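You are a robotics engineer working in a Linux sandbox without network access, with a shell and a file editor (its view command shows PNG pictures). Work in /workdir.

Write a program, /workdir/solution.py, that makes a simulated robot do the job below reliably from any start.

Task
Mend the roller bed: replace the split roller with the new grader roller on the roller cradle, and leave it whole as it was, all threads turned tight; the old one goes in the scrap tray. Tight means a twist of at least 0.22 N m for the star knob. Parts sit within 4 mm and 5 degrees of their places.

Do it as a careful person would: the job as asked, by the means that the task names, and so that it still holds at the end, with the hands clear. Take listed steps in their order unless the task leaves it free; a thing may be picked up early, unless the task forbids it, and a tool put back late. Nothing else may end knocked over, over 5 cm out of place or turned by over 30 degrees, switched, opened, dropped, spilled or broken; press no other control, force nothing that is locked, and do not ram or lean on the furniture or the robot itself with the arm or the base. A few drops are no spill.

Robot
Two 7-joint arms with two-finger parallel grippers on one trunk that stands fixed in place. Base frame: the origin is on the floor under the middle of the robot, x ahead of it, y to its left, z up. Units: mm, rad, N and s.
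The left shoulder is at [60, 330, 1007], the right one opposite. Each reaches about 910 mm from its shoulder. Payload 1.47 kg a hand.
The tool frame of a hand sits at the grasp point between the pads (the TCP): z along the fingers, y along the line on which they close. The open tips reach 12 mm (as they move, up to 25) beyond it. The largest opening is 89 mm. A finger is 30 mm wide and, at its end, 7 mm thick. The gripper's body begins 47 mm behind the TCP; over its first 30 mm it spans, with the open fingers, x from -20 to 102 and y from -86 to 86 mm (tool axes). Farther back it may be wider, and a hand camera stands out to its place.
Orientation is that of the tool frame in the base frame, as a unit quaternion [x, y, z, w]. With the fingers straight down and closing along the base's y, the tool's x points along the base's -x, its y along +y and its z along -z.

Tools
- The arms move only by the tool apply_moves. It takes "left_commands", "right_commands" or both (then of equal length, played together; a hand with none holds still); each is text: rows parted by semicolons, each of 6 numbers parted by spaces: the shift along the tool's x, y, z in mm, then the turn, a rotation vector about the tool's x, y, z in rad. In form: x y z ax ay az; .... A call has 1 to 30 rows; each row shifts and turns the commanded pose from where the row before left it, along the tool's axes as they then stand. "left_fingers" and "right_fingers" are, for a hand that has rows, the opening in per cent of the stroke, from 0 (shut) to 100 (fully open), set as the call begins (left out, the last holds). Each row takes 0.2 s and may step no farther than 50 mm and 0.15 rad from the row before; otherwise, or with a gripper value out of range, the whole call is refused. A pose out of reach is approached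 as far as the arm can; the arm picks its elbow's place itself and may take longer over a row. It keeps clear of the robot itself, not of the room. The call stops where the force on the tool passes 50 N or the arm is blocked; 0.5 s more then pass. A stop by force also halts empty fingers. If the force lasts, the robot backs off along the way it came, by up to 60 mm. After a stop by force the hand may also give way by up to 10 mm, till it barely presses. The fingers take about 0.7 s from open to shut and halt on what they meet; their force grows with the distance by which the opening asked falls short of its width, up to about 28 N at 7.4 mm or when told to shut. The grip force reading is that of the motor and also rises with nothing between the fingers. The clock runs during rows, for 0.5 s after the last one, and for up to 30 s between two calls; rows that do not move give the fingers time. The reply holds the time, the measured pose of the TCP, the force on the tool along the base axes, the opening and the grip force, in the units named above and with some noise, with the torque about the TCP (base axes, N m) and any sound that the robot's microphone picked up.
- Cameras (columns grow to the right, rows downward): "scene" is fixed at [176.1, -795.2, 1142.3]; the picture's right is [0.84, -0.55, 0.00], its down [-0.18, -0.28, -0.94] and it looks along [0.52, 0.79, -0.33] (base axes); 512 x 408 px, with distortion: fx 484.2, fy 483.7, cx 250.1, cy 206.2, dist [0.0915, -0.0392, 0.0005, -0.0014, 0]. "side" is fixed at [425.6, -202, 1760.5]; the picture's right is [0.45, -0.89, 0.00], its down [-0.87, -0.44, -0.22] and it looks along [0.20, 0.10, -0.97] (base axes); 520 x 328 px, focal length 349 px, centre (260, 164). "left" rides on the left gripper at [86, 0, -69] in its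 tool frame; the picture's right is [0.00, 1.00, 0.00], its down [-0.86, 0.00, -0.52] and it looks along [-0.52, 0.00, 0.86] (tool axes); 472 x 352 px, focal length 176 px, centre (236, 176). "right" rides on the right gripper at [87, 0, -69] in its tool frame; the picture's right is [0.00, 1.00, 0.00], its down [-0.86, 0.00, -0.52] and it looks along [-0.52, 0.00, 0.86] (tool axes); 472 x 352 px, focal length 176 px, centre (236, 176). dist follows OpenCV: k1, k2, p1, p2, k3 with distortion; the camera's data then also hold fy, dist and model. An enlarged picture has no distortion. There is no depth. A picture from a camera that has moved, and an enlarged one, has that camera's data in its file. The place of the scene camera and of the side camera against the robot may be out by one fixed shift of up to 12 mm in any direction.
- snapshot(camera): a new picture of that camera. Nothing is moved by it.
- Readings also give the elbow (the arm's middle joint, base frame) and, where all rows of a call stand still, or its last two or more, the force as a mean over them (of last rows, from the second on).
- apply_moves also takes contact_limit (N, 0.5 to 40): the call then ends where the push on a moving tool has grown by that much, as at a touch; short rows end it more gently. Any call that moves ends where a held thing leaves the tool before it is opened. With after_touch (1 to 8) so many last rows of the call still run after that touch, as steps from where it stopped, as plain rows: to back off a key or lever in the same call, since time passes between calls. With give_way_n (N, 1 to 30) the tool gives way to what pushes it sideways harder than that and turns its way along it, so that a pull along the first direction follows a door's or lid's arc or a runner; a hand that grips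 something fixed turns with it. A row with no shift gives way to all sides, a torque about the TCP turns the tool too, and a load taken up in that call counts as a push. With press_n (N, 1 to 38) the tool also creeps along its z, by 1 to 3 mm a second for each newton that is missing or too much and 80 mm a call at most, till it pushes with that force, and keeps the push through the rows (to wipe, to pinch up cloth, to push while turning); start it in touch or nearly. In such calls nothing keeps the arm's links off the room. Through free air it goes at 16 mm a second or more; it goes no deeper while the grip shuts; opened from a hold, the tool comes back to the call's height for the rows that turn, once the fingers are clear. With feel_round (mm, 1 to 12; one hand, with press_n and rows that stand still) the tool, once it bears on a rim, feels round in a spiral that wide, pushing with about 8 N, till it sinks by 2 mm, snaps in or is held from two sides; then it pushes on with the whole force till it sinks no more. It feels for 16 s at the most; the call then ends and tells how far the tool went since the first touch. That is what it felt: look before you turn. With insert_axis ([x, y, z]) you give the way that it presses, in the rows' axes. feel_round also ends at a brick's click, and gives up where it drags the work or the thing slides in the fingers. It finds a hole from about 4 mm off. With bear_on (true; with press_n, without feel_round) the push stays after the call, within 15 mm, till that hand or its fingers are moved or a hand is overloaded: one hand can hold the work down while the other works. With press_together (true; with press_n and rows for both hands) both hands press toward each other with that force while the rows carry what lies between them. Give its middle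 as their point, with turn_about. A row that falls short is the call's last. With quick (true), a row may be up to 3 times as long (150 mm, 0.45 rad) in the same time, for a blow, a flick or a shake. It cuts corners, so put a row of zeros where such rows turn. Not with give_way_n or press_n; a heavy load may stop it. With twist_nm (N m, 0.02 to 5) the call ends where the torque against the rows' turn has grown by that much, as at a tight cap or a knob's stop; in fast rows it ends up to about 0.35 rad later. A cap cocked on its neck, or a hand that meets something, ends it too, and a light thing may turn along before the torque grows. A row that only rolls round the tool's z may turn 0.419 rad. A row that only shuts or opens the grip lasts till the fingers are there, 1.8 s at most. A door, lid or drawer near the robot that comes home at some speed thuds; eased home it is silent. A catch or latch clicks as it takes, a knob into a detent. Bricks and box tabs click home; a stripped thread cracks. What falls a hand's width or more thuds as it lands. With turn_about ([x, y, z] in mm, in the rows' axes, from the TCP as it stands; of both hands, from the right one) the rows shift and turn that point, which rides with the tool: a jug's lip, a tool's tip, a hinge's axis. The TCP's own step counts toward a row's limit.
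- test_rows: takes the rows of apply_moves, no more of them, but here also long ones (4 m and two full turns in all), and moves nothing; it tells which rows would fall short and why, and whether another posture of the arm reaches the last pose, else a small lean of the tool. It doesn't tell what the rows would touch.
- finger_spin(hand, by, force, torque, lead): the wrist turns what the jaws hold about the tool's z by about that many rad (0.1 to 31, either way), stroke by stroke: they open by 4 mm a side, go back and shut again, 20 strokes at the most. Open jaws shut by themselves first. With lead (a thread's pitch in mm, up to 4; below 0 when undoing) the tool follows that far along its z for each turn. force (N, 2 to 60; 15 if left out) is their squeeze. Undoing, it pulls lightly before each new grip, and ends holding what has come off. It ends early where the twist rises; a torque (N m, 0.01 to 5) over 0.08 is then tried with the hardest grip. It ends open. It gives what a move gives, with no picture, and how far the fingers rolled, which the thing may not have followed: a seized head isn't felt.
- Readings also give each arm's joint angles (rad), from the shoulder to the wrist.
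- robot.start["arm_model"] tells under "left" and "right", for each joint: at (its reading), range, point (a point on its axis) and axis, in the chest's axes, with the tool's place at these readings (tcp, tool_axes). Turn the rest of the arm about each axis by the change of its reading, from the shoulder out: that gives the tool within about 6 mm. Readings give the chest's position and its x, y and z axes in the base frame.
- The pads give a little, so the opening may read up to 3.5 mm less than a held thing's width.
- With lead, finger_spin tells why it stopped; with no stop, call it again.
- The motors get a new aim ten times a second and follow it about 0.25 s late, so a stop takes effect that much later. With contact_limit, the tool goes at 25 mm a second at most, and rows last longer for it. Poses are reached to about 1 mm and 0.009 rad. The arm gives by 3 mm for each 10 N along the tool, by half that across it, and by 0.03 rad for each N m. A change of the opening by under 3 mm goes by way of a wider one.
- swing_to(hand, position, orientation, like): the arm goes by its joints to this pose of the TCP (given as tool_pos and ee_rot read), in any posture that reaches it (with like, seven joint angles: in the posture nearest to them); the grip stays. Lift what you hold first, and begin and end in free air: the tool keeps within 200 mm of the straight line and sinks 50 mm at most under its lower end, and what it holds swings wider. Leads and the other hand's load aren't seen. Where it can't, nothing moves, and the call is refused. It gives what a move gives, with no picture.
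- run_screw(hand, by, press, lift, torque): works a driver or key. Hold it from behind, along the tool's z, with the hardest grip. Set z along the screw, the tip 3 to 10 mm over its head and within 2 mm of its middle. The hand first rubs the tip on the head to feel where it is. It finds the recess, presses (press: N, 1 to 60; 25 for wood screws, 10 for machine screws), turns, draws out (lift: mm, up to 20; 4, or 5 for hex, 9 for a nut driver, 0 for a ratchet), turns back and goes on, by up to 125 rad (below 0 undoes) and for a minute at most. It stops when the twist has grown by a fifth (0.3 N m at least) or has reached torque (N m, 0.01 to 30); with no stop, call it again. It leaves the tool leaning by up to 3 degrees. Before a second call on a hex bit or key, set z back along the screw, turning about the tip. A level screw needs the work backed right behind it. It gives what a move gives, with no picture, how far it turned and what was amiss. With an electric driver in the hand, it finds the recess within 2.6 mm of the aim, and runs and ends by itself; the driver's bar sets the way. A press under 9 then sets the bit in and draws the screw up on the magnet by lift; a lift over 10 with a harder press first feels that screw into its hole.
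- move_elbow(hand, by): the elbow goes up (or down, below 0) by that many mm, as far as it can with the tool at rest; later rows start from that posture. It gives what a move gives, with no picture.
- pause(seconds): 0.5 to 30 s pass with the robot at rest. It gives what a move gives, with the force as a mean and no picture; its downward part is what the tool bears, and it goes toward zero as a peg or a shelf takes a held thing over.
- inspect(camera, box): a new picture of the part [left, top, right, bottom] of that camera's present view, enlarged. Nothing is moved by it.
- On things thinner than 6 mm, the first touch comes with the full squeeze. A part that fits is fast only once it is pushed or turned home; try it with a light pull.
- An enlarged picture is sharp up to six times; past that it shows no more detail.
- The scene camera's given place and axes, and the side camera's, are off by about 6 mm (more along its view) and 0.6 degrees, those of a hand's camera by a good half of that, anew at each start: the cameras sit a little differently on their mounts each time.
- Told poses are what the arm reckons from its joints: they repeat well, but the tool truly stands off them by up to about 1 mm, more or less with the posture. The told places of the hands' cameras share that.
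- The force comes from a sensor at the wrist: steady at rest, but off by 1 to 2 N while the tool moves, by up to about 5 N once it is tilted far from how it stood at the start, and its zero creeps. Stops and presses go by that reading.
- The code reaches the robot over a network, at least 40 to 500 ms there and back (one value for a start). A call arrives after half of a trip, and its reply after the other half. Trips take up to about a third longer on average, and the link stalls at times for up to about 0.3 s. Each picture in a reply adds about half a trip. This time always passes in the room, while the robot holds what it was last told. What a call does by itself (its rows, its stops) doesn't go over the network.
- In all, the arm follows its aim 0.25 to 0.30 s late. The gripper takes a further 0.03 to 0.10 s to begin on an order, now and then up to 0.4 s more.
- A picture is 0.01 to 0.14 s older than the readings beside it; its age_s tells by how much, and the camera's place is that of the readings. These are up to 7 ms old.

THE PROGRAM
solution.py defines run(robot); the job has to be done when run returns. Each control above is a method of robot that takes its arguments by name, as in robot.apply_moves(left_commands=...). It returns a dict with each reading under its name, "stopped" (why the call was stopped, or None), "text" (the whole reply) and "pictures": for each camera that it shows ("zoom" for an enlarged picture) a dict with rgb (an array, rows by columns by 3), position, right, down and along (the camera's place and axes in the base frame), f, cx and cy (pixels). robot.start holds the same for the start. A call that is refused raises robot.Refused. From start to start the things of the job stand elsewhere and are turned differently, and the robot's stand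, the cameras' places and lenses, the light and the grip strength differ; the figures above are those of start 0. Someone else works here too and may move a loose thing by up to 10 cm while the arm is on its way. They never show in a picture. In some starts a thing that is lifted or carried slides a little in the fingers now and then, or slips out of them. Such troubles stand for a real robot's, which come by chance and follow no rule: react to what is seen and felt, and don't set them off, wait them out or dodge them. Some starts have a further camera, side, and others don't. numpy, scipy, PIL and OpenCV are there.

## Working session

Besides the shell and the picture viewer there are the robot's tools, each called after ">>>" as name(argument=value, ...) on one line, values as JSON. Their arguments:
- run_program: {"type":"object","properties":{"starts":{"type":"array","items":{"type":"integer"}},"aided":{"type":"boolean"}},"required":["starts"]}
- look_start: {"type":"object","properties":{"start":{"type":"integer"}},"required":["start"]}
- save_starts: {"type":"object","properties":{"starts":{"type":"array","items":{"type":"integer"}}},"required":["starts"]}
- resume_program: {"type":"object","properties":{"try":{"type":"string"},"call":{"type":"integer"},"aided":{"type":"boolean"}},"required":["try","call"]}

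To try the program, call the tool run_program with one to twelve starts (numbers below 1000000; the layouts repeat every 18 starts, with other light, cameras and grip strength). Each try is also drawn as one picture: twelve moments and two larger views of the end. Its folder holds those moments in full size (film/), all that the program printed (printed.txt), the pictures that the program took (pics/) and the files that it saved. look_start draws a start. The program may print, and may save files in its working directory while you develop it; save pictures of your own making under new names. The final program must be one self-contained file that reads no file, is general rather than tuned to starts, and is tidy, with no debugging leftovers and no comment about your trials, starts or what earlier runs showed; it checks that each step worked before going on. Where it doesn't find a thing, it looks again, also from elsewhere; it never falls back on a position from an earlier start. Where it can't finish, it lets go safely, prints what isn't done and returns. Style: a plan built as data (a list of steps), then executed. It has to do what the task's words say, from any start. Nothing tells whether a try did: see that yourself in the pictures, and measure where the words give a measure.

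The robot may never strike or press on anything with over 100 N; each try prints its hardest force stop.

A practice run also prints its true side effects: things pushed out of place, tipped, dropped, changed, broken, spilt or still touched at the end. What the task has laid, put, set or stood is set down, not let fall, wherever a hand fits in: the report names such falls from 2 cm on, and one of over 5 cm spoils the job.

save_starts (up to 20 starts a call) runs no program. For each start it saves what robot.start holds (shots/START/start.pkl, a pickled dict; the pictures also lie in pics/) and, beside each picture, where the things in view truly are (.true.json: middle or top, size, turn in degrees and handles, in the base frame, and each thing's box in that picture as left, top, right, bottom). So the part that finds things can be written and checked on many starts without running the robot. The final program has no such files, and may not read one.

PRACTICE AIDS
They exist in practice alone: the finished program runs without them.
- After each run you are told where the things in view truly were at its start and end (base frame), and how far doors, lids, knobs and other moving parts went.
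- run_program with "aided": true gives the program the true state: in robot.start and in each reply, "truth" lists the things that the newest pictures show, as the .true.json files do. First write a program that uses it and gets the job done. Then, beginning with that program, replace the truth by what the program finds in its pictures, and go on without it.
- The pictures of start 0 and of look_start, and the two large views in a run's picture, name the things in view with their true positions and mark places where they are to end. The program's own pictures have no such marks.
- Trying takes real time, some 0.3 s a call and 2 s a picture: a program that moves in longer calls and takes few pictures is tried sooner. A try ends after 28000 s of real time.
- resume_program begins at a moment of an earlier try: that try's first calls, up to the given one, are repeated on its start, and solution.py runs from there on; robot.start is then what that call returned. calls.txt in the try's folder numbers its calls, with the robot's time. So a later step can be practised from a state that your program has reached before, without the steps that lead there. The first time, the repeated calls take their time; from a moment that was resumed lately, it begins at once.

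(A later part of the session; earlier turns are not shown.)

```bash
cd /workdir && cat src/job.py src/dev.py
```

```text
# ---------------------------------------------------------------- the room and the choice of grips

class Bench:
    """What is known of the table and the things on it."""

    def __init__(self):
        self.bed = None         # the bed's frame: on the table under its middle, x along the rollers
        self.slot = None        # the split roller's place along the walls
        self.table = None       # the outline of the table top
        self.back = None        # how far behind the bed's middle the leaflet begins
        self.parts = {}
        self.cradle = None      # the new roller's pose on the cradle
        self.blocked = []       # spots where something unseen was felt

    def furnish(self):
        """Enter the parts; those that belong to the bed have their places from it."""
        slot = self.bed @ shift(0, self.slot, 45)
        parts = [SplitRoller('split roller', slot, True), Roller('new roller', slot), Tray('scrap tray')]
        for side, u in (('near', -WALL), ('far', WALL)):
            parts.append(Knob(f'{side} knob', self.bed @ shift(u, 0, 82.5), True))
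            parts.append(Bar(f'{side} bar', self.bed @ shift(u, 0, 60) @ turn(z=math.pi / 2), True))
        self.parts = {part.name: part for part in parts}

    def sound_rollers(self, bed):
        """The shape of the rollers that stay in the bed."""
        return merged([group for v in SLOTS if v != self.slot for group in placed(bed @ shift(0, v, 45), Roller.shape)])

    def note(self, part, pose):
        """Enter where a part was seen. Close to the table or to its seat, it lies on it."""
        level = shift(*pose[:3, 3]) @ turn(z=heading(pose))
        height = pose[2, 3] - self.bed[2, 3]
        part.seated = part.seat is not None and distance(pose, part.seat) < 3 and (
            isinstance(part, Knob) or abs(math.sin(heading(pose) - heading(part.seat))) < 0.04)
        if part.seated:
            part.pose = part.seat
        elif abs(height - part.half[2]) < 2.5 or isinstance(part, Tray):
            part.pose = shift(z=part.half[2] - height) @ level
        else:
            part.pose = level
        if type(part) is Roller and height > 35 and 'bed' not in self.supports(part, pose):
            self.cradle = part.pose

    def boxes(self, ignore):
        boxes = [(part.pose, part.half) for part in self.parts.values() if part not in ignore and part.pose is not None]
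        boxes += [(spot, (25, 25, 25)) for spot in self.blocked]
        if 'bed' not in ignore:
            boxes += [(self.bed, (90, 143, 6)), (self.bed, (88, 125, 70))]
            boxes += [(self.bed @ shift(side * WALL), (5, 5, 80)) for side in (-1, 1)]
        if 'cradle' not in ignore and self.cradle is not None:
            boxes.append((self.cradle @ shift(z=-25), (95, 115, 30)))
        return boxes

    def clearance(self, points, ignore=()):
        """How far the points stay from all things, and from the stand-up leaflet behind the bed."""
        local = apply(inverse(self.bed), points)
        least = np.min(self.back + 0.4 * local[:, 2] - local[:, 0])
        for pose, half in self.boxes(ignore):
            outside = np.abs(apply(inverse(pose), points)) - half
            least = min(least, np.linalg.norm(np.maximum(outside, 0), axis=1).min())
        return least

    def inside_table(self, point):
        return cv2.pointPolygonTest(self.table, (float(point[0]), float(point[1])), True)

    def supports(self, part, pose):
        """What a part at this pose lies in or on, the part itself included."""
        def within(frame, half):
            return np.all(np.abs(apply(inverse(frame), pose[:3, 3])[:2]) < half[:2])
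        found = [part]
        if within(self.bed, (100, 135)):
            found += ['bed'] + [other for other in self.parts.values() if other.seated]
        if self.cradle is not None and within(self.cradle, (95, 115)):
            found.append('cradle')
        tray = self.parts['scrap tray']
        return found + [tray] if tray.pose is not None and within(tray.pose, tray.half) else found

    def stroke(self, arm, knob, grip):
        """How far, either side of its bearing, the hand can turn a knob on its stud."""
        top = shift(*knob.seat[:3, 3]) @ shift(z=THREAD + knob.lift)
        best = 0.0
        for half in np.arange(20, 151, 5) * DEG:
            tools = [top @ turn(z=arm.bearing(top) + side * half) @ grip for side in (-1, 1)]
            if min(arm.spare(tool) for tool in tools) < 10:
                break
            best = half
        return best

    def stance(self, arm, part, grip, pose):
        """The best way for this arm and grip to have the part at a pose: (cost, the part's pose)."""
        if isinstance(part, Knob) and distance(pose, part.seat) < THREAD + 3:
            half = self.stroke(arm, part, grip)
            yaw = arm.bearing(pose) + (-half if part.seated else half)
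            return (150 - half / DEG if half > 30 * DEG else math.inf), shift(*pose[:3, 3]) @ turn(z=yaw)
        choices = []
        for cost, stance in part.stances():
            tool = pose @ stance @ grip
            spare = min(arm.spare(tool), arm.spare(shift(z=part.lift) @ tool))
            if spare >= 0:
                aside = abs(wrap(angles(tool)[0] - arm.bearing(tool))) / DEG
                choices.append((cost + 0.1 * aside + 2 * max(0, 15 - spare), pose @ stance))
        hand, ignore = hand_points(part.gap + 4), self.supports(part, pose)
        best = math.inf, pose
        for cost, choice in sorted(choices, key=lambda c: c[0]):
            if cost < best[0]:
                room = self.clearance(apply(choice @ grip, hand), ignore)
                if room > 2 and cost + 4 * max(0, 15 - room) < best[0]:
                    best = cost + 4 * max(0, 15 - room), choice
        return best

    def ways(self, arms, part, *poses):
        """The arms and grips that serve all the poses, best first: (cost, arm, grip)."""
        found = []
        for arm in arms:
            for lean in part.leans:
                grip = part.grip(lean * DEG)
                cost = 0.8 * lean + sum(self.stance(arm, part, grip, pose)[0] for pose in poses)
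                if cost < math.inf:
                    found.append((cost, arm, grip))
        return sorted(found, key=lambda way: way[0])

    def detour(self, start, spot):
        """The way to a spot, counted longer the nearer the spot is to the table's edge."""
        return distance(start, spot) + 10 * max(0, 85 - self.inside_table(spot[:3, 3]))

    def free_spot(self, arm, part, grip, start):
        """The nearest free place on the table for the part, well away from the table's edge."""
        others = [other for other in self.parts.values()
                  if other is not part and other.spot is not None and other.seat is not None]
        body, places = box_points(part.half), []
        for yaw in (0,) if isinstance(part, Knob) else (0, math.pi / 2):
            for u in range(-130, 131, 13):
                for v in range(-624, 625, 12):
                    pose = self.bed @ shift(u, v, part.half[2]) @ turn(z=yaw)
                    places.append((self.detour(start, pose), pose))
        for _, pose in sorted(places, key=lambda place: place[0]):
            points = apply(pose, body)
            if self.clearance(points, [part]) < 16 or min(map(self.inside_table, points)) < 20:
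                continue
            if any(self.crowds(points, other) or self.crowds(apply(other.spot, box_points(other.half)), part, pose)
                   for other in others):
                continue
            if self.stance(arm, part, grip, pose)[0] < 25:
                return pose
        raise NotDone(f'no free place for the {part.name}')

    def reserve(self, arms, part):
        """Choose where a seated part will lie while it is off."""
        choices = []
        for arm in arms:
            for cost, _, grip in self.ways([arm], part, part.seat)[:1]:
                spot = self.free_spot(arm, part, grip, part.seat)
                choices.append((cost + 0.15 * self.detour(part.seat, spot), spot))
        if not choices:
            raise NotDone(f'no hand can get at the {part.name}')
        part.spot = min(choices, key=lambda choice: choice[0])[1]

    @staticmethod
    def crowds(points, part, spot=None):
        """Whether the points take the room that the fingers need round a part on its spot."""
        local = np.abs(apply(inverse(part.spot if spot is None else spot), points))[:, :2]
        room = part.gap / 2 + 22
        return bool(np.any(np.all(local < np.maximum(np.add(part.half[:2], 12), room), axis=1)))


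# ---------------------------------------------------------------- handling

class Worker:
    """Moves the arms and the parts; one arm works at a time while the other rests."""

    def __init__(self, robot):
        self.robot = robot
        self.arms = [Arm(robot, 'left'), Arm(robot, 'right')]
        self.bench = Bench()
        self.eyes = Eyes(robot, self.bench)
        self.arm = None         # the arm at work
        self.held = None        # the part in its hand
        self.grip = None        # the tool's pose in that part's frame

    # ---- the hand on its way

    def rest(self, arm):
        arm.swing(shift(520, arm.sign * 560, 1010) @ attitude(arm.sign * 0.45))

    def use(self, arm):
        if self.arm not in (None, arm):
            self.rise()
            self.rest(self.arm)
        self.arm = arm

    def rise(self):
        """Lift the empty hand straight up, clear of everything on the table."""
        arm = self.arm
        short = self.bench.bed[2, 3] + 200 - arm.pose[2, 3]
        if short > 0:
            arm.follow([arm.within_reach(pose) for pose in arm.line(arm.pose, shift(z=short) @ arm.pose, 30)])

    def check_hold(self):
        part = self.held
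        if part is not None:
            part.pose = self.arm.pose @ inverse(self.grip)
            if self.arm.opening < part.width - 5:
                self.held = None
                raise Setback(f'the {part.name} slipped out of the fingers')

    def travel(self, goal, opening=None):
        """Go up, across and down to a pose, as low as the things on the way allow."""
        arm, part = self.arm, self.held
        points = hand_points(max(arm.opening, opening or 0))
        if part is None:
            if abs(arm.joints[2]) > 0.7:
                self.rise()
                arm.swing(arm.within_reach(shift(z=max(0, arm.pose[2, 3] - goal[2, 3])) @ goal))
        else:
            points = np.vstack([points, apply(inverse(self.grip), box_points(part.half))])
        lowest = min(arm.pose[2, 3], goal[2, 3])
        for height in lowest + np.arange(0, 200, 8):
            start, end = (shift(z=max(0, height - pose[2, 3])) @ pose for pose in (arm.pose, goal))
            across = [arm.within_reach(pose) for pose in [start] + arm.line(start, end, 25 if part else 40)]
            swept = np.vstack([apply(pose, points) for pose in across])
            if self.bench.clearance(swept, [part]) > (10 if part else 20):
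                break
        legs = [arm.line(arm.pose, across[0], 20), across[1:], arm.line(across[-1], goal, 20)]
        for leg in legs:
            if arm.off(leg[-1]) > 2:
                stopped = arm.follow(leg, opening if leg is not legs[0] else None)
                self.check_hold()
                if stopped:
                    arm.nudge(z=20, contact_limit=15)
                    raise Setback(f'the {arm.side} hand met something on its way')
        if opening is not None and abs(arm.opening - opening) > 2:
            arm.follow(opening=opening)

    def lower(self, tool, force, beyond=3.0):
        """Go straight down to a pose, or to a touch; gives the height left above the pose."""
        arm = self.arm
        arm.nudge(z=tool[2, 3] - beyond - arm.pose[2, 3], step=2.5, contact_limit=force)
        self.check_hold()
        return arm.pose[2, 3] - tool[2, 3]

    def release(self):
        part, self.held = self.held, None
        self.arm.follow(opening=part.gap + 2, wait=1)
        self.arm.nudge(z=part.lift, step=8)

    # ---- looking

    def look_down(self, arm, x, y, height, yaw=0.0, lean=30 * DEG):
        """Bring a hand's camera over a point of the table."""
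        self.use(arm)
        pose = shift(x, y, self.bench.bed[2, 3] + height) @ attitude(yaw, lean)
        for _ in range(3):
            pose = arm.within_reach(pose)
        self.travel(pose, opening=None if self.held else STROKE)
        return self.eyes.look(arm)

    def search(self, part):
        """Look for a part where it was last, then over the whole table."""
        x, y = self.bench.bed[:2, 3]
        places = [(x - 120, y + v, 260) for v in (0, -330, 330, -160, 160, -500, 500)]
        if part.pose is not None:
            x, y = part.pose[:2, 3]
            places = [(x - 70, y, 200)] + sorted(places, key=lambda place: abs(place[1] - y))
        for x, y, height in places:
            arm = min(self.arms, key=lambda arm: abs(y - arm.shoulder[1]) - 250 * (arm is self.arm))
            arm = self.arm if self.held else arm
            if self.eyes.find(self.look_down(arm, x, y, height), part, self.held):
                return
        raise NotDone(f'the {part.name} is nowhere to be seen')

    # ---- taking and putting

    def take(self, part, goal):
        """Grip a part in a way that suits its goal too, if there is one, and lift it clear."""
        bench = self.bench
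        for _ in range(5):
            ways = bench.ways(self.arms, part, part.pose, goal) if goal is not None else []
            ways = ways or bench.ways(self.arms, part, part.pose)
            if not ways:
                raise NotDone(f'no hand can get at the {part.name}')
            ways.sort(key=lambda way: way[0] - 10 * (way[1] is self.arm))
            _, arm, grip = ways[part.misses // 2 % len(ways)]
            self.use(arm)
            planned = bench.stance(arm, part, grip, part.pose)[1]
            self.travel(arm.within_reach(shift(z=70) @ planned @ grip), opening=part.gap + 4 * (not part.seated))
            before, view = part.pose, self.eyes.look(arm)
            if part.seated:
                self.eyes.register(arm, view, None)
                break
            if not self.eyes.find(view, part):
                self.search(part)
            elif distance(before, part.pose) < 10 and bench.stance(arm, part, grip, part.pose)[0] < math.inf:
                break
        else:
            raise Setback(f'the {part.name} does not stay where it was seen')
        tool = bench.stance(arm, part, grip, part.pose)[1] @ grip
        self.travel_down(shift(z=28) @ tool)
        if self.lower(tool, 6, beyond=0) > 3:
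            arm.nudge(z=40)
            part.misses += 1
            raise Setback(f'the fingers landed on something beside the {part.name}')
        arm.follow(opening=0, wait=1)
        if abs(arm.opening - part.width) > 3.5:
            arm.follow(opening=part.gap + 6, wait=1)
            arm.nudge(z=40, step=10)
< truncated lines 307-335 >
...nce(arm, part, self.grip, goal)
        if cost == math.inf:
            raise Setback(f'this grip cannot take the {part.name} there')
        self.travel(shift(z=part.lift) @ pose @ self.grip)
        for _ in range(4):
            view, before = self.eyes.look(arm), self.grip
            grip = self.eyes.grip_on(arm, view, part, self.grip)
            if grip is not None:
                self.grip = grip
            self.check_hold()
            if 'bed' in bench.supports(part, goal):
                self.eyes.register(arm, view, part)
            self.travel_down(shift(z=part.lift) @ pose @ self.grip)
            if grip is not None and distance(inverse(before), inverse(grip)) < 2.5:
                return pose @ self.grip
        if 'bed' in bench.supports(part, goal):
            raise Setback(f'the {part.name} does not hang still in the fingers')
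        return pose @ self.grip

    def set_down(self, goal):
        """Put the held part on the table or into the tray."""
        tool = self.hover(goal)
        if self.lower(tool, 4, beyond=6) > 4:
            self.bench.blocked.append(goal)
            self.held.spot = None
            self.lift(self.held.lift)
            raise Setback(f'something is in the way of the {self.held.name}')
        self.release()

    def park(self):
        """Put the held part on a free spot of the table."""
        part, bench = self.held, self.bench
        if (part.spot is None or bench.stance(self.arm, part, self.grip, part.spot)[0] == math.inf
                or bench.clearance(apply(part.spot, box_points(part.half)), [part]) < 10):
            part.spot = bench.free_spot(self.arm, part, self.grip, part.pose)
        self.set_down(part.spot)

    def insert(self):
        """Lower the held bar or roller into its seat, feeling round if it catches."""
        arm, part = self.arm, self.held
        tool = self.hover(part.seat)
        for along, across, yaw in ((0, 0, 0), (1.5, 0, 0), (-1.5, 0, 0), (0, 1.5, 0), (0, -1.5, 0),
                                   (0, 0, 1), (0, 0, -1)):
            aim = part.seat @ shift(along, across) @ turn(z=yaw * DEG) @ inverse(part.seat) @ tool
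            self.travel_down(shift(z=arm.pose[2, 3] - aim[2, 3]) @ aim)
            left = self.lower(aim, 6)
            if left > 1.5:
                arm.nudge(*(0.12 * arm.force[:2]))
                left = self.lower(aim, 12)
            SPY.say('insert', part.name, along, across, yaw, 'left', left, arm.force)
            if left < 2:
                self.release()
                part.pose = part.seat
                return
            self.lift(min(5, part.lift - left + 1))
        self.lift(part.lift - left)
        raise Setback(f'the {part.name} does not go into its seat')

    # ---- the knobs

    def regrip(self, knob, yaw, rise):
        """Let go of a knob on its stud, turn the hand back to yaw and grip again."""
        arm, centre = self.arm, knob.seat[:3, 3]
        tool = shift(*centre) @ shift(z=rise) @ turn(z=yaw) @ self.grip
        back = wrap(yaw - arm.bearing(tool)) - wrap(angles(arm.pose)[0] - arm.bearing(tool))
        arm.swivel(centre, back, step=0.41, opening=knob.gap, wait=1, quick=True)
        if abs(arm.joints[2]) > 1.0:
            arm.note(self.robot.move_elbow(hand=arm.side, by=80))
        if arm.off(tool) > 1:
            arm.move(tool)
        arm.follow(opening=0)
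        if abs(arm.opening - knob.width) > 3.5:
            self.held = None
            arm.follow(opening=knob.gap + 6, wait=1)
            arm.nudge(z=40, step=10)
            raise Setback(f'the {knob.name} is no longer between the fingers')

    def comes_off(self):
        """Pull lightly at the held knob; it is put back down unless it follows."""
        arm = self.arm
        height = arm.pose[2, 3]
        arm.nudge(z=7, step=2)
        SPY.say('pull', arm.pose[2, 3] - height, arm.force)
        if arm.pose[2, 3] - height > 3:
            return True
        arm.nudge(z=-7)
        return False

    def unscrew(self, knob):
        arm, centre = self.arm, knob.seat[:3, 3]
        half = self.bench.stroke(arm, knob, self.grip)
        per_stroke, rise = PITCH * half / math.pi, 0.0
        while rise < 1.5 * THREAD:
            arm.swivel(centre, 2 * half, per_stroke, 0.3, quick=True)
            rise += per_stroke
            if rise > THREAD - 1 and self.comes_off():
                return
            self.regrip(knob, arm.bearing(knob.seat) - half, min(rise, THREAD))
        self.release()
        raise NotDone(f'the {knob.name} does not come off')

    def screw_on(self):
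        """Start the held knob on its stud, run it down and turn it tight."""
        arm, knob = self.arm, self.held
        centre, half = knob.seat[:3, 3], self.bench.stroke(arm, knob, self.grip)
        tool = self.hover(shift(z=THREAD) @ knob.seat)
        left = self.lower(tool, 4)
        SPY.say('on stud', left, arm.force)
        if left > 3:
            self.lift(knob.lift)
            raise Setback(f'the {knob.name} missed its stud')
        per_stroke = PITCH * half / math.pi
        arm.swivel(centre, -2 * half, -per_stroke - 1)
        if self.comes_off():
            self.lift(knob.lift)
            raise Setback(f'the {knob.name} did not take the thread')
        self.grip = knob.grip(min(knob.leans, key=lambda lean: abs(lean * DEG - angles(arm.pose)[1])) * DEG)
        first, rise = arm.bearing(knob.seat) + half, THREAD - per_stroke
        while True:
            self.regrip(knob, first, max(rise, 0))
            last = rise < per_stroke + 1
            stopped = arm.swivel(centre, -2 * half, -min(per_stroke, max(rise, 0)),
                                 0.14 if last else 0.3, quick=not last, twist_nm=0.3)
            rise -= per_stroke
            SPY.say('stroke', rise, bool(stopped), arm.force, arm.moment)
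            if stopped and rise < 1.5:
                break
            if rise < -4:
                self.release()
                raise NotDone(f'the {knob.name} does not come tight')
        self.tighten(knob, first)

    def tighten(self, knob, yaw):
        """Turn the knob on until the pads slip, then feel that it holds against a good twist."""
        arm, centre = self.arm, knob.seat[:3, 3]
        for stroke in range(6):
            self.regrip(knob, yaw, 0)
            arm.swivel(centre, -55 * DEG, step=0.06, twist_nm=1.0)
            if stroke > 0:
                self.regrip(knob, yaw, 0)
                tight = arm.swivel(centre, -25 * DEG, step=0.04, twist_nm=0.33)
                SPY.say('tight', bool(tight), arm.moment)
                if tight:
                    break
        self.release()
        knob.pose = knob.seat
        if not tight:
            raise NotDone(f'the {knob.name} does not come tight')

    def check(self, part):
        """Look at a part that was just put down."""
        arm = self.arm
        arm.follow([arm.within_reach(pose) for pose in arm.line(arm.pose, shift(z=45) @ arm.pose)])
        if not self.eyes.find(self.eyes.look(arm), part):
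            self.search(part)

    def bring(self, part, goal, finish, arrived):
        """Take a part and finish with it at its goal, again and again until it is seen to have arrived."""
        for _ in range(10):
            try:
                if self.held is None:
                    self.take(part, goal())
                    finish()
                else:
                    self.park()
                self.check(part)
            except Setback as setback:
                print(f'Setback: {setback}.')
                SPY.say('SETBACK', setback)
                if self.held is not None:
                    continue
                self.rise()
                self.robot.pause(seconds=1.5)
                self.search(part)
            if arrived():
                return
        raise NotDone(f'the {part.name} could not be brought to its place')

    def withdraw(self):
        """Put down what is still in the hand, and take the hand away."""
        try:
            if self.held is not None:
                self.park()
        except (Setback, NotDone, self.robot.Refused):
            if self.held is not None:
                self.arm.nudge(z=self.bench.bed[2, 3] - self.arm.pose[2, 3], step=5, contact_limit=5)
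                self.release()
        if self.arm is not None:
            self.rise()
            self.rest(self.arm)


# ---------------------------------------------------------------- the steps

def survey(worker):
    """Find the bed and the loose things, true up the hand cameras and choose where parts will lie."""
    bench, eyes = worker.bench, worker.eyes
    for x, y, z in ((520, 240, 1060), (480, 400, 1120), (600, 200, 1140)):
        views = []
        for arm in worker.arms:
            arm.swing(shift(x, arm.sign * y, z) @ attitude(0, 30 * DEG))
            views.append(eyes.look(arm))
        if eyes.find_bed(views):
            break
    else:
        raise NotDone('the roller bed is nowhere to be seen')
    eyes.find_table(views)
    worker.rest(worker.arms[1])
    for aside in (70, 45):
        for arm in worker.arms:
            for yaw, lean, height in ((-aside, 30, 170), (0, 0, 190), (aside, 30, 170)):
                x, y = bench.bed[:2, 3] - 50 * np.array([math.cos(yaw * DEG), math.sin(yaw * DEG)])
                views.append(worker.look_down(arm, x, y, height, yaw * DEG, lean * DEG))
        if eyes.calibrate(views):
            break
    else:
        raise NotDone('the views of the roller bed do not agree')
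    eyes.find_table(views[:2])
    bench.furnish()
    SPY.say('bed', bench.bed[:3, 3], heading(bench.bed) / DEG, bench.slot, bench.back)
    for name in ('new roller', 'scrap tray'):
        if not any(eyes.find(view, bench.parts[name]) for view in views):
            worker.search(bench.parts[name])
    for name in ('far bar', 'near bar', 'far knob', 'near knob'):
        bench.reserve(worker.arms, bench.parts[name])


def lay_aside(worker, name):
    bench, part = worker.bench, worker.bench.parts[name]
    worker.bring(part, lambda: part.spot, worker.park,
                 lambda: part.spot is not None and distance(part.pose, part.spot) < 12)


def in_tray(bench, part):
    tray = bench.parts['scrap tray']
    return tray in bench.supports(part, part.pose) and part.pose[2, 3] - bench.bed[2, 3] < part.half[2] + 9


def scrap(worker, name):
    bench, part, tray = worker.bench, worker.bench.parts[name], worker.bench.parts['scrap tray']

    def place():
        return tray.pose @ shift(z=4 - tray.half[2] + part.half[2])

    def finish():
        for _ in range(4):
            pose, before = bench.stance(worker.arm, part, worker.grip, place())[1], tray.pose
            worker.travel(worker.arm.within_reach(shift(z=75) @ pose @ worker.grip))
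            if not worker.eyes.find(worker.eyes.look(worker.arm), tray, part):
                worker.search(tray)
            elif distance(before, tray.pose) < 10:
                return worker.set_down(place())
        raise Setback('the scrap tray does not stay where it was seen')

    worker.bring(part, place, finish, lambda: in_tray(bench, part))


def fit(worker, name):
    part = worker.bench.parts[name]
    worker.bring(part, lambda: part.seat, worker.screw_on if isinstance(part, Knob) else worker.insert,
                 lambda: part.seated)


def inspect(worker):
    """Look once more at every part."""
    bench = worker.bench
    view = worker.look_down(worker.arm, *(bench.bed[:2, 3] - (70, 0)), 200)
    for part in sorted(bench.parts.values(), key=lambda part: not part.seated):
        if not worker.eyes.find(view, part):
            worker.search(part)
    astray = [part.name for part in bench.parts.values() if not isinstance(part, Tray)
              and not (in_tray(bench, part) if isinstance(part, SplitRoller) else part.seated)]
    if astray:
        raise NotDone('not in place: ' + ', '.join(astray))


PLAN = [
    ('find the bed, the new roller and the scrap tray', survey),
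    ('unscrew the near star knob', lay_aside, 'near knob'),
    ('unscrew the far star knob', lay_aside, 'far knob'),
    ('lift off the near keeper bar', lay_aside, 'near bar'),
    ('lift off the far keeper bar', lay_aside, 'far bar'),
    ('put the split roller in the scrap tray', scrap, 'split roller'),
    ('put the new roller in the bed', fit, 'new roller'),
    ('put the far keeper bar back', fit, 'far bar'),
    ('put the near keeper bar back', fit, 'near bar'),
    ('screw the far star knob on tight', fit, 'far knob'),
    ('screw the near star knob on tight', fit, 'near knob'),
    ('look over the finished bed', inspect),
]


def run(robot):
    worker = Worker(robot)
    for number, (title, step, *names) in enumerate(PLAN):
        try:
            SPY.say('STEP', title)
            step(worker, *names)
        except (NotDone, Setback, robot.Refused) as reason:
            print(f'Stopped: {reason}. Not done: ' + '; '.join(entry[0] for entry in PLAN[number:]))
            break
    else:
        print('The roller bed is mended.')
    worker.withdraw()


# ---- development only
import json as _json, time as _time
class Spy:
    def __init__(s, robot):
        s._r=robot; s.start=robot.start; s.Refused=robot.Refused; s._f=open('log.jsonl','w'); s._n=0; s.truth=robot.start.get('truth',[]); s.clock=0; s.tag=''
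    def say(s,*a):
        s._f.write(_json.dumps({'say':' '.join(str(np.round(x,2).tolist()) if isinstance(x,(np.ndarray,float)) else str(x) for x in a),'n':s._n,'t':s.clock})+'\n'); s._f.flush()
    def __getattr__(s,name):
        f=getattr(s._r,name)
        def call(**k):
            a={x:(len(v.split(';')) if x.endswith('commands') else v) for x,v in k.items()}
            try: r=f(**k)
            except s.Refused as e:
                s._f.write(_json.dumps({'n':s._n,'call':name,'args':a,'refused':str(e)},default=str)+'\n'); raise
            s._n+=1; s.clock=r.get('clock',s.clock)
            side=k.get('hand') or ('left' if 'left_commands' in k else 'right' if 'right_commands' in k else k.get('camera') if k.get('camera') in('left','right') else None)
            o={'n':s._n,'call':name,'args':a,'t':s.clock,'side':side}
            for sd in ([side] if side else ['left','right']):
                for key in ('tool_pos','ee_rot','force','moment','opening','finger_force','joint angles'):
                    if f'{sd}_{key}' in r: o[key if side else sd+key]=r[f'{sd}_{key}']
            if r.get('stopped'): o['stopped']=r['stopped']
            if r.get('heard'): o['heard']=r['heard']
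            ex=[l for l in r.get('text','').split('\n') if 'reach' in l or 'rolled' in l]
            if ex: o['text']=ex
            if r.get('pictures') and 'truth' in r: s.truth=o['truth']=r['truth']
            s._f.write(_json.dumps(o,default=lambda v:np.asarray(v).tolist())+'\n'); s._f.flush()
            return r
        return call
_run=run
def run(robot):
    global SPY
    SPY=Spy(robot); _run(SPY)
```

```bash
cd /workdir && sed -n 300,340p src/job.py; cat lab.py; cat data.py; ls runs; cat /tmp/say.py
```

```text
            arm.nudge(z=40)
            part.misses += 1
            raise Setback(f'the fingers landed on something beside the {part.name}')
        arm.follow(opening=0, wait=1)
        if abs(arm.opening - part.width) > 3.5:
            arm.follow(opening=part.gap + 6, wait=1)
            arm.nudge(z=40, step=10)
            part.misses += 1
            raise Setback(f'the grip on the {part.name} was not right')
        self.held, self.grip = part, grip
        if part.seated and isinstance(part, Knob):
            self.unscrew(part)
        part.seated = False
        self.lift(part.lift)

    def travel_down(self, goal):
        self.arm.move(goal, step=15)
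        self.check_hold()
        self.arm.settle(goal)

    def lift(self, height):
        """Draw the held part straight up, easing off whenever it catches."""
        arm = self.arm
        top = arm.pose[2, 3] + height
        for _ in range(5):
            stopped = arm.nudge(z=top - arm.pose[2, 3], step=4, contact_limit=16)
            self.check_hold()
            if not stopped:
                return
            arm.nudge(*(0.12 * arm.force[:2]))
        raise Setback(f'the {self.held.name} sticks')

    def hover(self, goal):
        """Bring the held part just over its goal and see how it hangs; gives the tool's pose for the goal."""
        arm, part, bench = self.arm, self.held, self.bench
        cost, pose = bench.stance(arm, part, self.grip, goal)
        if cost == math.inf:
            raise Setback(f'this grip cannot take the {part.name} there')
        self.travel(shift(z=part.lift) @ pose @ self.grip)
        for _ in range(4):
            view, before = self.eyes.look(arm), self.grip
import sys,time,types
sys.path.insert(0,'/workdir')
from data import *
np.set_printoptions(suppress=True,precision=2,linewidth=170)
for f in ('geo','parts','see','eyes','job'): exec(compile(open(f'/workdir/src/{f}.py').read(),f,'exec'))
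RUNS=sorted(glob.glob('/workdir/runs/01[34]*'))
def fake(s): return types.SimpleNamespace(side=s['side'],pose=s['tool'],opening=s['opening'])
def gain_of(rgb):
    rgb=rgb.reshape(-1,3).astype(float);r,g,b=rgb.T+6
    ok=(abs((r-b)/(r+b)-.17)<.11)&(abs((r-g)/(r+g)-.055)<.055)&(g>120)
    return TABLE_COLOUR/np.median(rgb[ok],0)
def bed_truth(S):
    T=S[0]['truth']+S[1]['truth'];K=np.array([t['centre'] for t in T if t['name']=='star knob']);return shift((K[:,0].min()+K[:,0].max())/2,K[0,1],740)
def draw(v,E,k=3,box=None,res=None):
    im=cv2.resize(np.clip(v.rgb,0,255).astype(np.uint8)[...,::-1],None,fx=k,fy=k,interpolation=cv2.INTER_CUBIC)
    for e,p in zip(E,v.project(E[:,:3])):
        cv2.circle(im,tuple(np.round((p+.5)*k-.5).astype(int).tolist()),1,(0,255,0) if e[7]>.15 else (0,0,255),-1)
        if e[7]>.15: cv2.line(im,tuple(np.round((p+.5)*k-.5).astype(int).tolist()),tuple(np.round((e[5:7]+.5)*k-.5).astype(int).tolist()),(0,255,255),1)
    if box: im=im[box[1]*k:box[3]*k,box[0]*k:box[2]*k]
    return im
def grid(ims,cols,out='/workdir/view/m1.png'):
    H=max(i.shape[0] for i in ims);W=max(i.shape[1] for i in ims);rows=(len(ims)+cols-1)//cols
    m=np.zeros((rows*H,cols*W,3),np.uint8)
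    for k,i in enumerate(ims): m[k//cols*H:k//cols*H+i.shape[0],k%cols*W:k%cols*W+i.shape[1]]=i
    cv2.imwrite(out,m)
def bed_shape0():
    blue=sum([placed(shift(0,v,45),roller_shape('blue'))[0][1] for v in (-90,30,90)],[])
    bars=[placed(shift(x,0,60)@turn(z=math.pi/2),bar_shape()) for x in(-WALL,WALL)]
    return [('blue',blue),('silver',bars[0][0][1]+bars[1][0][1]),('dark',bars[0][1][1][::2]+bars[1][1][1][::2])]+frame_shape()
NOM=shift(86.6,0,-69.4);NOM[:3,:3]=Rotation.from_matrix(np.c_[[0,1,0],[-.8565,0,-.5162],[-.5162,0,.8565]]).as_matrix()
import pickle
def true_mounts():
    if os.path.exists('/tmp/mounts.pkl'): M=pickle.load(open('/tmp/mounts.pkl','rb'))
    else: M={}
    for r in RUNS:
        if (r,'left') in M: continue
        S=shots(r);B=bed_truth(S)
        for side,ss in(('left',[S[0]]+S[2:5]),('right',[S[1]]+S[5:8])):
            g=gain_of(picture(ss[0])['rgb']);m=NOM;V=[View(picture(s),fake(s),g,m) for s in ss]
            for reach in(10,5,2.5,2.5):
                Es=[v.edges(placed(B,bed_shape0()),reach,v.clear()) for v in V]
                x=solve(lambda x:(np.concatenate([v.misfit(E,camera=v.camera@small(x)) for v,E in zip(V,Es)]),np.concatenate([E[:,7] for E in Es])),[5,5,5,.02,.02,.02]);m=m@small(x)
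                for v in V: v.camera=v.tool@m
            M[r,side]=m,g
        pickle.dump(M,open('/tmp/mounts.pkl','wb'))
    return M
NAMES={'knob':(Knob,'star knob'),'bar':(Bar,'keeper bar'),'new':(Roller,'grader roller'),'split':(SplitRoller,'split roller')}
def looks(r,kind,zoom=None):
    """(shot, truth pose, held, name, truth entry, others)"""
    S=shots(r);cls,tn=NAMES[kind]
    for i,s in enumerate(S):
        if s['says'] and s['says'][0].startswith('look') and kind in s['says'][0].split('[')[0]:
            p=np.array(json.loads(s['says'][0][s['says'][0].index('['):]));T=[t for t in s['truth'] if t['name']==tn]
            if not T: continue
            t=min(T,key=lambda t:np.linalg.norm(t['centre']-p));held=abs(s['opening']-cls.width)<2.5
            P=lambda t:shift(*t['centre'])@turn(z=(t['yaw']+(0 if kind=='bar' else 90))*DEG)
            if np.linalg.norm(t['centre']-p)>30: continue
            yield (S[i+1] if zoom else s),P(t),held,s['says'][0].split('[')[0][5:-1],t,[P(o) for o in T if o is not t]
def show(v,shape,Q,cl,k=2,box=None):
    rel=inverse(v.camera)@Q;E=np.vstack([v.edges(*g,rel,4,cl) for g in shape]);E[:,:3]=apply(rel,E[:,:3]);return draw(v,E,k,box)
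class SPY:
    quiet=True;last=None
    @staticmethod
    def say(*a):
        SPY.last=a
        if not SPY.quiet: print(*a)
class Rob:
    def snapshot(s,camera): return {'pictures':{camera:picture(s.s)}}
    def pause(s,seconds): return None
def fake(s): return types.SimpleNamespace(side=s['side'],pose=s['tool'],opening=s['opening'],note=lambda r:None)
def look(e,s): e.robot.s=s;return e.look(fake(s))
def surveyed(r):
    S=shots(r);e=Eyes(Rob(),Bench());V=[look(e,s) for s in S[:8]]
    assert e.find_bed(V[:2]) and e.calibrate(V)
    e.find_table(V[:2]);e.bench.furnish();return S,e,V
import json,glob,os,numpy as np,cv2
from scipy.spatial.transform import Rotation as Rot
def shots(run):
    """snapshots of a run with tool pose, opening, truth and the note that followed"""
    L=[json.loads(l) for l in open(run+'/log.jsonl')];out=[];step='';last={}
    files=sorted((f for f in glob.glob(run+'/pics/*.png') if not os.path.basename(f).startswith('000_')),key=lambda f:int(os.path.basename(f).split('_')[0]));k=0
    for i,o in enumerate(L):
        if 'tool_pos' in o: last[o['side']]=o
        if o.get('say','').startswith('STEP'): step=o['say'][5:]
        if o.get('call') in('snapshot','inspect') and 'refused' not in o:
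            f=files[k:k+1];k+=1
            if not f: continue
            assert f[0].endswith('zoom.png' if o['call']=='inspect' else o['side']+'.png'),(f,o['n'])
            o={**last[o['side']],**o}
            T=np.eye(4);T[:3,3]=o['tool_pos'];T[:3,:3]=Rot.from_quat(o['ee_rot']).as_matrix()
            says=[]
            for x in L[i+1:i+5]:
                if 'say' in x: says.append(x['say'])
                elif x.get('call')!='inspect': break
            out.append(dict(file=f[0],tool=T,opening=o['opening'],truth=o.get('truth',[]),side=o['side'],n=o['n'],step=step,says=says,zoom=o['call']=='inspect',ff=o['finger_force']))
    return out
def picture(s):
    c=json.load(open(s['file'][:-4]+'.json'));c={k:(np.array(v) if isinstance(v,list) else v) for k,v in c.items()}
    c['rgb']=cv2.imread(s['file'])[...,::-1].copy();return c
002_start0
003_start0
004_start0
005_start0
006_start14
007_start14
008_start0
008_start14
009_start10
009_start11
009_start14
009_start2
009_start5
009_start7
010_start14
011_start0
011_start11
012_start0
012_start11
012_start5
013_start14
013_start7
014_start19
014_start20
014_start21
014_start22
014_start24
014_start26
014_start27
014_start28
014_start30
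014_start31
014_start33
014_start35
import sys,json
for l in open(sys.argv[1]+'/log.jsonl'):
    o=json.loads(l)
    if 'say' in o: print(o['n'],'%.0f'%o['t'],o['say'])
    elif 'heard' in o or 'refused' in o or 'text' in o: print(o['n'],o.get('t'),o['call'],o.get('heard',''),o.get('refused',''),str(o.get('text',''))[:150])
```

>>> run_program(starts=[0,19], aided=true)

```text
start 0: the program ran to its end; ended at 822 s after 376 calls; force stops 0; side effects: none; picture: runs/015_start0/film.png
truly, at the start (base frame, mm): grader roller middle [670.0, 40.0, 785.0], turned -90.0 degrees; grader roller middle [670.0, -20.0, 785.0], turned -90.0 degrees; grader roller middle [736.0, 220.0, 785.0], turned -90.0 degrees; grader roller middle [670.0, -140.0, 785.0], turned -90.0 degrees; keeper bar middle [592.0, -50.0, 800.0], turned -90.0 degrees; keeper bar middle [748.0, -50.0, 800.0], turned -90.0 degrees; star knob middle [592.0, -50.0, 822.0], turned -90.0 degrees; star knob middle [748.0, -50.0, 822.0], turned -90.0 degrees; split roller middle [670.0, -80.0, 785.0], turned -90.0 degrees; scrap tray top [670.0, -390.0, 744.0], turned -90.0 degrees; scrap tray middle [670.0, -390.0, 760.0], turned -90.0 degrees
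truly, at the end (base frame, mm): grader roller middle [670.0, 40.0, 785.0], turned -90.0 degrees; grader roller middle [670.0, -20.0, 785.0], turned -90.0 degrees; grader roller middle [736.0, 220.0, 785.0], turned -90.0 degrees; grader roller middle [671.0, -140.0, 785.0], turned -90.0 degrees; keeper bar middle [587.0, -106.0, 801.0], turned 170.0 degrees; keeper bar middle [747.0, -51.0, 800.0], turned -90.0 degrees; star knob middle [593.0, 226.0, 752.0], turned 13.0 degrees; star knob middle [605.0, 154.0, 752.0], turned -124.0 degrees; split roller middle [670.0, -80.0, 785.0], turned -90.0 degrees; scrap tray top [670.0, -390.0, 744.0], turned -90.0 degrees; scrap tray middle [670.0, -390.0, 760.0], turned -90.0 degrees
Setback: the near bar slipped out of the fingers.
Setback: the near bar does not stay where it was seen.
Setback: the near bar does not stay where it was seen.
Setback: the near bar does not stay where it was seen.
Setback: the near bar does not stay where it was seen.
Setback: the near bar does not stay where it was seen.
Setback: the near bar does not stay where it was seen.
Setback: the near bar does not stay where it was seen.
Setback: the near bar does not stay where it was seen.
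Setback: the near bar does not stay where it was seen.
Stopped: the near bar could not be brought to its place. Not done: lift off the near keeper bar; lift off the far keeper bar; put the split roller in the scrap tray; put the new roller in the bed; put the far keeper bar back; put the near keeper bar back; screw the far star knob on tight; screw the near star knob on tight; look over the finished bed

start 19: the program ran to its end; ended at 1210 s after 625 calls; force stops 0; side effects: none; picture: runs/015_start19/film.png
truly, at the start (base frame, mm): grader roller middle [670.0, 140.0, 785.0], turned -90.0 degrees; grader roller middle [670.0, 80.0, 785.0], turned -90.0 degrees; grader roller middle [752.0, 255.0, 785.0], turned -78.0 degrees; grader roller middle [670.0, -40.0, 785.0], turned -90.0 degrees; keeper bar middle [592.0, 50.0, 800.0], turned -90.0 degrees; keeper bar middle [748.0, 50.0, 800.0], turned -90.0 degrees; star knob middle [592.0, 50.0, 822.0], turned -90.0 degrees; star knob middle [748.0, 50.0, 822.0], turned -90.0 degrees; split roller middle [670.0, 20.0, 785.0], turned -90.0 degrees; scrap tray top [670.0, -290.0, 744.0], turned -90.0 degrees
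truly, at the end (base frame, mm): grader roller middle [670.0, 140.0, 785.0], turned -90.0 degrees; grader roller middle [671.0, 81.0, 785.0], turned -90.0 degrees; grader roller middle [671.0, 19.0, 785.0], turned -90.0 degrees; grader roller middle [670.0, -40.0, 785.0], turned -90.0 degrees; keeper bar middle [592.0, 49.0, 800.0], turned -90.0 degrees; keeper bar middle [749.0, 49.0, 800.0], turned -90.0 degrees; star knob middle [752.0, 420.0, 752.0], turned -15.0 degrees; star knob middle [748.0, 50.0, 822.0], turned -65.0 degrees; split roller middle [671.0, -291.0, 769.0], turned -90.0 degrees; scrap tray top [670.0, -290.0, 744.0], turned -90.0 degrees; scrap tray middle [670.0, -290.0, 760.0], turned -90.0 degrees; roller cradle middle [744.0, 294.0, 765.0], turned -78.0 degrees
Setback: the near knob slipped out of the fingers.
Setback: the near knob does not hang still in the fingers.
Setback: the fingers landed on something beside the near knob.
Setback: the fingers landed on something beside the near knob.
Setback: the fingers landed on something beside the near knob.
Setback: the fingers landed on something beside the near knob.
Setback: the fingers landed on something beside the near knob.
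Setback: the fingers landed on something beside the near knob.
Setback: the fingers landed on something beside the near knob.
Stopped: the near knob could not be brought to its place. Not done: screw the near star knob on tight; look over the finished bed
```

```bash
cd /workdir && python3 /tmp/say.py runs/015_start0 | head -60; echo; python3 /tmp/say.py runs/015_start19 | grep -v stroke | cut -c1-150 | head -150
```

```text
0 0 STEP find the bed, the new roller and the scrap tray
28 52 bed [670.18, -49.99, 739.93] 0.01 -30.0 174.84
28 52 find new roller 0.82 [736.29, 219.67, 784.48] 0.16
28 52 find scrap tray 0
28 52 find scrap tray 0.82 [672.47, -391.24, 753.26] -0.11
28 52 STEP unscrew the near star knob
33 66 register 0.87 [-0.07, 0.21, -0.95] [0.0, 0.0, 0.0]
63 150 pull 0.0 [3.1, 5.7, -12.9]
68 163 pull 7.3 [-0.3, 0.1, -0.4]
74 172 in hand near knob 0.6 [-0.18, 0.01, -1.87] -0.08
84 187 find near knob 0.73 [592.49, 226.35, 749.96] 77.58
84 187 STEP unscrew the far star knob
88 194 register 0.87 [0.12, -0.08, 0.45] [-0.07, 0.21, -0.95]
144 314 pull 0.0 [-1.1, -2.0, -10.3]
149 325 pull 0.0 [7.3, 0.9, -8.8]
154 336 pull 6.9 [-0.8, -0.2, -0.6]
160 345 in hand far knob 0.62 [0.15, 0.1, -5.2] 0.95
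167 352 in hand far knob 0.67 [0.06, 0.15, 0.02] -0.52
174 362 find far knob 0.71 [604.7, 154.23, 750.47] 43.79
174 362 STEP lift off the near keeper bar
178 369 register 0.84 [-0.27, 0.24, -0.39] [0.05, 0.13, -0.5]
184 382 SETBACK the near bar slipped out of the fingers
189 390 find near bar 0.78 [586.99, -108.26, 805.72] 173.99
192 396 find near bar 0.75 [708.84, -126.36, 820.53] 170.19
195 401 find near bar 0.45 [569.1, -102.66, 800.77] 170.12
198 411 find near bar 0.65 [691.05, -123.67, 818.8] 170.72
201 421 find near bar 0.45 [557.87, -99.59, 776.04] 171.15
204 427 find near bar 0.69 [588.61, -105.76, 803.5] 170.11
204 427 SETBACK the near bar does not stay where it was seen
209 437 find near bar 0.64 [586.33, -105.8, 807.54] 170.33
212 441 find near bar 0.74 [708.67, -126.29, 820.71] 170.43
215 447 find near bar 0.45 [580.88, -104.55, 819.0] 170.1
218 453 find near bar 0.74 [707.28, -126.04, 820.28] 170.45
221 459 find near bar 0.44 [569.21, -102.55, 800.82] 170.47
224 470 find near bar 0.64 [691.35, -123.91, 818.67] 170.37
224 470 SETBACK the near bar does not stay where it was seen
229 483 find near bar 0.64 [586.31, -105.68, 801.88] 170.55
232 489 find near bar 0.73 [708.53, -126.76, 820.23] 170.14
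235 495 find near bar 0.45 [569.34, -102.7, 800.85] 170.22
238 504 find near bar 0.62 [584.71, -105.31, 801.41] 170.81
243 516 find near bar 0.73 [708.4, -126.63, 820.26] 170.15
246 521 find near bar 0.45 [569.24, -102.72, 800.85] 170.23
246 521 SETBACK the near bar does not stay where it was seen
251 532 find near bar 0.7 [694.27, -123.83, 821.47] 170.59
254 539 find near bar 0.45 [571.57, -103.07, 801.02] 170.3
257 545 find near bar 0.72 [706.33, -125.9, 819.03] 170.34
260 551 find near bar 0.44 [569.68, -102.66, 801.0] 170.11
263 561 find near bar 0.64 [690.86, -123.68, 819.16] 170.72
266 571 find near bar 0.44 [572.3, -102.98, 801.1] 170.06
266 571 SETBACK the near bar does not stay where it was seen
271 581 find near bar 0.68 [694.69, -124.24, 821.44] 170.4
274 588 find near bar 0.45 [557.24, -101.99, 775.89] 169.3
277 593 find near bar 0.7 [588.33, -105.82, 803.48] 170.35
280 599 find near bar 0.73 [709.02, -126.85, 820.58] 170.22
283 604 find near bar 0.45 [568.8, -102.34, 800.96] 170.25
286 614 find near bar 0.64 [691.3, -123.91, 818.96] 170.35
286 614 SETBACK the near bar does not stay where it was seen
291 627 find near bar 0.64 [586.25, -105.85, 801.51] 170.49
294 633 find near bar 0.73 [708.54, -126.66, 819.97] 170.15
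297 639 find near bar 0.44 [568.86, -102.54, 801.14] 170.2

0 0 STEP find the bed, the new roller and the scrap tray
28 55 bed [669.41, 49.04, 739.8] -0.14 -30.0 250.94
28 55 find new roller 0.81 [753.45, 254.26, 784.35] 11.89
28 55 find scrap tray 0.72 [669.58, -292.86, 759.68] -1.02
28 55 STEP unscrew the near star knob
32 76.7 apply_moves   ['left hand out of reach, approached as far as the arm can: row 9 (row 9: joint 7 at its end (1 is at the shoulder); short by 2.
33 78.5 apply_moves   ['left hand out of reach, approached as far as the arm can: row 1 (row 1: joint 7 at its end (1 is at the shoulder); short by 0.
35 80 register 0.79 [0.11, -1.24, -2.37] [0.0, 0.0, 0.0]
66 171 pull 0.0 [10.0, -7.6, -14.3]
72 186 pull 6.5 [0.3, 0.2, -0.1]
78 197 in hand near knob 0.62 [-1.82, -0.3, -4.1] 3.67
85 205 in hand near knob 0.55 [-0.06, -0.11, -0.07] 0.77
93 217 find near knob 0.61 [748.31, 421.25, 748.02] -9.07
93 217 STEP unscrew the far star knob
96 222 register 0.79 [-0.11, 1.19, -0.15] [0.11, -1.24, -2.37]
153 360 pull 0.1 [6.8, -3.1, -11.7]
159 373 pull 0.1 [8.2, -3.4, -12.1]
165 386 pull 6.9 [0.1, 0.2, -0.1]
171 396 in hand far knob 0.55 [-1.24, 0.06, -3.25] 0.67
177 402 in hand far knob 0.5 [0.01, 0.12, 0.08] -0.05
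187 418 find far knob 0.72 [684.67, 397.51, 748.88] -28.3
187 418 STEP lift off the near keeper bar
192 426 register 0.78 [0.2, 0.68, 0.83] [-0.0, -0.05, -2.52]
204 450 in hand near bar 0.71 [-1.02, 0.1, -2.08] -0.04
212 463 find near bar 0.84 [591.36, 338.06, 748.67] 89.63
212 463 STEP lift off the far keeper bar
215 471 register 0.79 [-0.58, -0.6, -0.62] [0.2, 0.63, -1.69]
225 491 in hand far bar 0.73 [-0.7, -0.08, -2.76] 0.15
228 494 in hand far bar 0.73 [0.06, -0.06, -0.1] 0.03
238 511 find far bar 0.84 [681.88, -166.87, 747.82] -0.33
238 511 STEP put the split roller in the scrap tray
243 523 register 0.79 [-0.39, -0.38, -0.4] [0.0, 0.0, 0.0]
254 543 find scrap tray 0.88 [668.95, -291.17, 758.51] -0.04
258 548 in hand split roller 0.55 [-0.04, -0.08, -0.39] 0.47
265 559 find split roller 0.76 [668.42, -291.91, 766.74] -0.1
265 559 STEP put the new roller in the bed
271 570 find new roller 0.82 [749.8, 253.46, 781.77] 11.7
280 588 in hand new roller 0.68 [0.52, 0.09, 1.07] 0.56
280 588 register 0.56 [-0.07, 0.18, 1.2] [-0.38, 0.02, -2.31]
285 597 insert new roller 0 0 0 left 0.06 [0.1, -0.2, -1.0]
290 603 find new roller 0.78 [671.14, 18.97, 786.3] -0.3
290 603 STEP put the far keeper bar back
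294 608 find far bar 0.86 [681.76, -166.87, 750.25] -0.41
304 628 in hand far bar 0.69 [-0.22, -0.04, -2.01] 0.11
304 628 register 0.82 [-0.38, -0.39, -1.3] [-0.45, 0.2, -1.11]
312 642 insert far bar 0 0 0 left -0.38 [-1.6, 0.9, 0.8]
317 648 find far bar 0.57 [747.45, 48.26, 801.25] 89.78
317 648 STEP put the near keeper bar back
322 660 find near bar 0.85 [590.89, 337.21, 748.47] 89.62
331 680 in hand near bar 0.74 [-0.14, 0.13, -2.44] 0.06
331 680 register 0.78 [0.94, 0.7, 0.43] [-0.83, -0.19, -2.41]
337 691 insert near bar 0 0 0 left -1.13 [-1.2, 0.5, 3.3]
342 698 find near bar 0.61 [592.05, 48.67, 799.98] 89.86
342 698 STEP screw the far star knob on tight
345 703 find far knob 0.72 [684.41, 398.08, 747.76] -27.63
354 719 in hand far knob 0.62 [0.93, 0.07, 2.46] 0.18
354 719 register 0.75 [-0.08, -0.78, 1.02] [0.1, 0.51, -1.99]
361 727 in hand far knob 0.62 [0.04, 0.05, 0.06] -1.01
361 727 register 0.75 [0.37, -0.01, 0.09] [0.02, -0.27, -0.97]
366 736 on stud -2.01 [0.1, -0.1, 1.3]
368 742 pull 0.0 [7.6, -3.3, -5.8]
443 912 tight True [-0.09, 0.02, -0.48]
448 918 find far knob 0.42 [746.88, 48.93, 820.89] 0.96
448 918 STEP screw the near star knob on tight
451 924 find near knob 0.65 [747.92, 423.55, 748.06] 42.06
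460 942 SETBACK the near knob slipped out of the fingers
465 949 find near knob 0.69 [707.56, 430.77, 751.57] 45.11
468 954 find near knob 0.37 [712.02, 434.06, 749.33] 6.43
471 958 find near knob 0.65 [707.56, 434.3, 751.24] 50.57
474 962 find near knob 0.39 [712.12, 434.29, 751.06] 94.42
477 966 find near knob 0.68 [707.32, 434.55, 751.18] 51.28
480 970 find near knob 0.4 [710.97, 434.54, 749.78] 48.69
483 974 find near knob 0.68 [706.97, 434.23, 751.2] 98.55
486 978 find near knob 0.45 [711.42, 434.81, 750.31] 98.68
495 995 in hand near knob 0.3 [-4.01, -0.01, -10.63] 0.9
495 995 register 0.78 [-0.2, 0.63, 0.37] [0.39, -0.28, -0.89]
501 1001 in hand near knob 0.29 [-3.91, 0.0, -10.57] 0.65
501 1001 register 0.78 [-0.16, 0.11, 0.17] [0.19, 0.35, -0.52]
507 1007 in hand near knob 0.28 [-4.11, -0.02, -10.69] 1.11
507 1007 register 0.78 [-0.16, 0.14, 0.24] [0.04, 0.46, -0.35]
513 1014 in hand near knob 0.29 [-4.18, 0.03, -10.79] 0.49
513 1014 register 0.79 [0.46, -0.42, -0.13] [-0.12, 0.61, -0.11]
515 1018 SETBACK the near knob does not hang still in the fingers
520 1026 in hand near knob 0.33 [-4.08, 0.02, -10.79] 0.41
524 1030 in hand near knob 0.37 [-0.29, 0.05, -0.26] 0.46
532 1043 find near knob 0.52 [753.0, 418.48, 745.29] -25.17
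535 1047 find near knob 0.5 [752.6, 418.85, 744.17] -26.02
541 1058 SETBACK the fingers landed on something beside the near knob
546 1067 find near knob 0.71 [752.78, 419.24, 743.73] 21.82
549 1072 find near knob 0.48 [752.67, 419.08, 742.99] 24.34
554 1082 SETBACK the fingers landed on something beside the near knob
559 1091 find near knob 0.71 [753.11, 418.89, 742.64] 21.23
562 1096 find near knob 0.55 [752.28, 419.56, 742.15] 23.18
565 1103 SETBACK the fingers landed on something beside the near knob
570 1112 find near knob 0.72 [753.12, 419.02, 741.91] 73.39
573 1118 find near knob 0.55 [752.46, 419.84, 741.45] 74.94
578 1128 SETBACK the fingers landed on something beside the near knob
583 1136 find near knob 0.71 [752.96, 419.08, 741.04] 76.54
586 1141 find near knob 0.63 [752.33, 419.97, 741.03] 125.94
592 1152 SETBACK the fingers landed on something beside the near knob
597 1160 find near knob 0.73 [753.15, 418.9, 740.84] 176.11
600 1165 find near knob 0.57 [752.52, 419.99, 740.91] -131.14
606 1176 SETBACK the fingers landed on something beside the near knob
611 1184 find near knob 0.72 [753.23, 419.31, 740.55] -130.65
614 1189 find near knob 0.53 [752.35, 419.95, 740.52] -80.35
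618 1197 SETBACK the fingers landed on something beside the near knob
623 1206 find near knob 0.71 [753.24, 419.35, 740.12] -77.32
```

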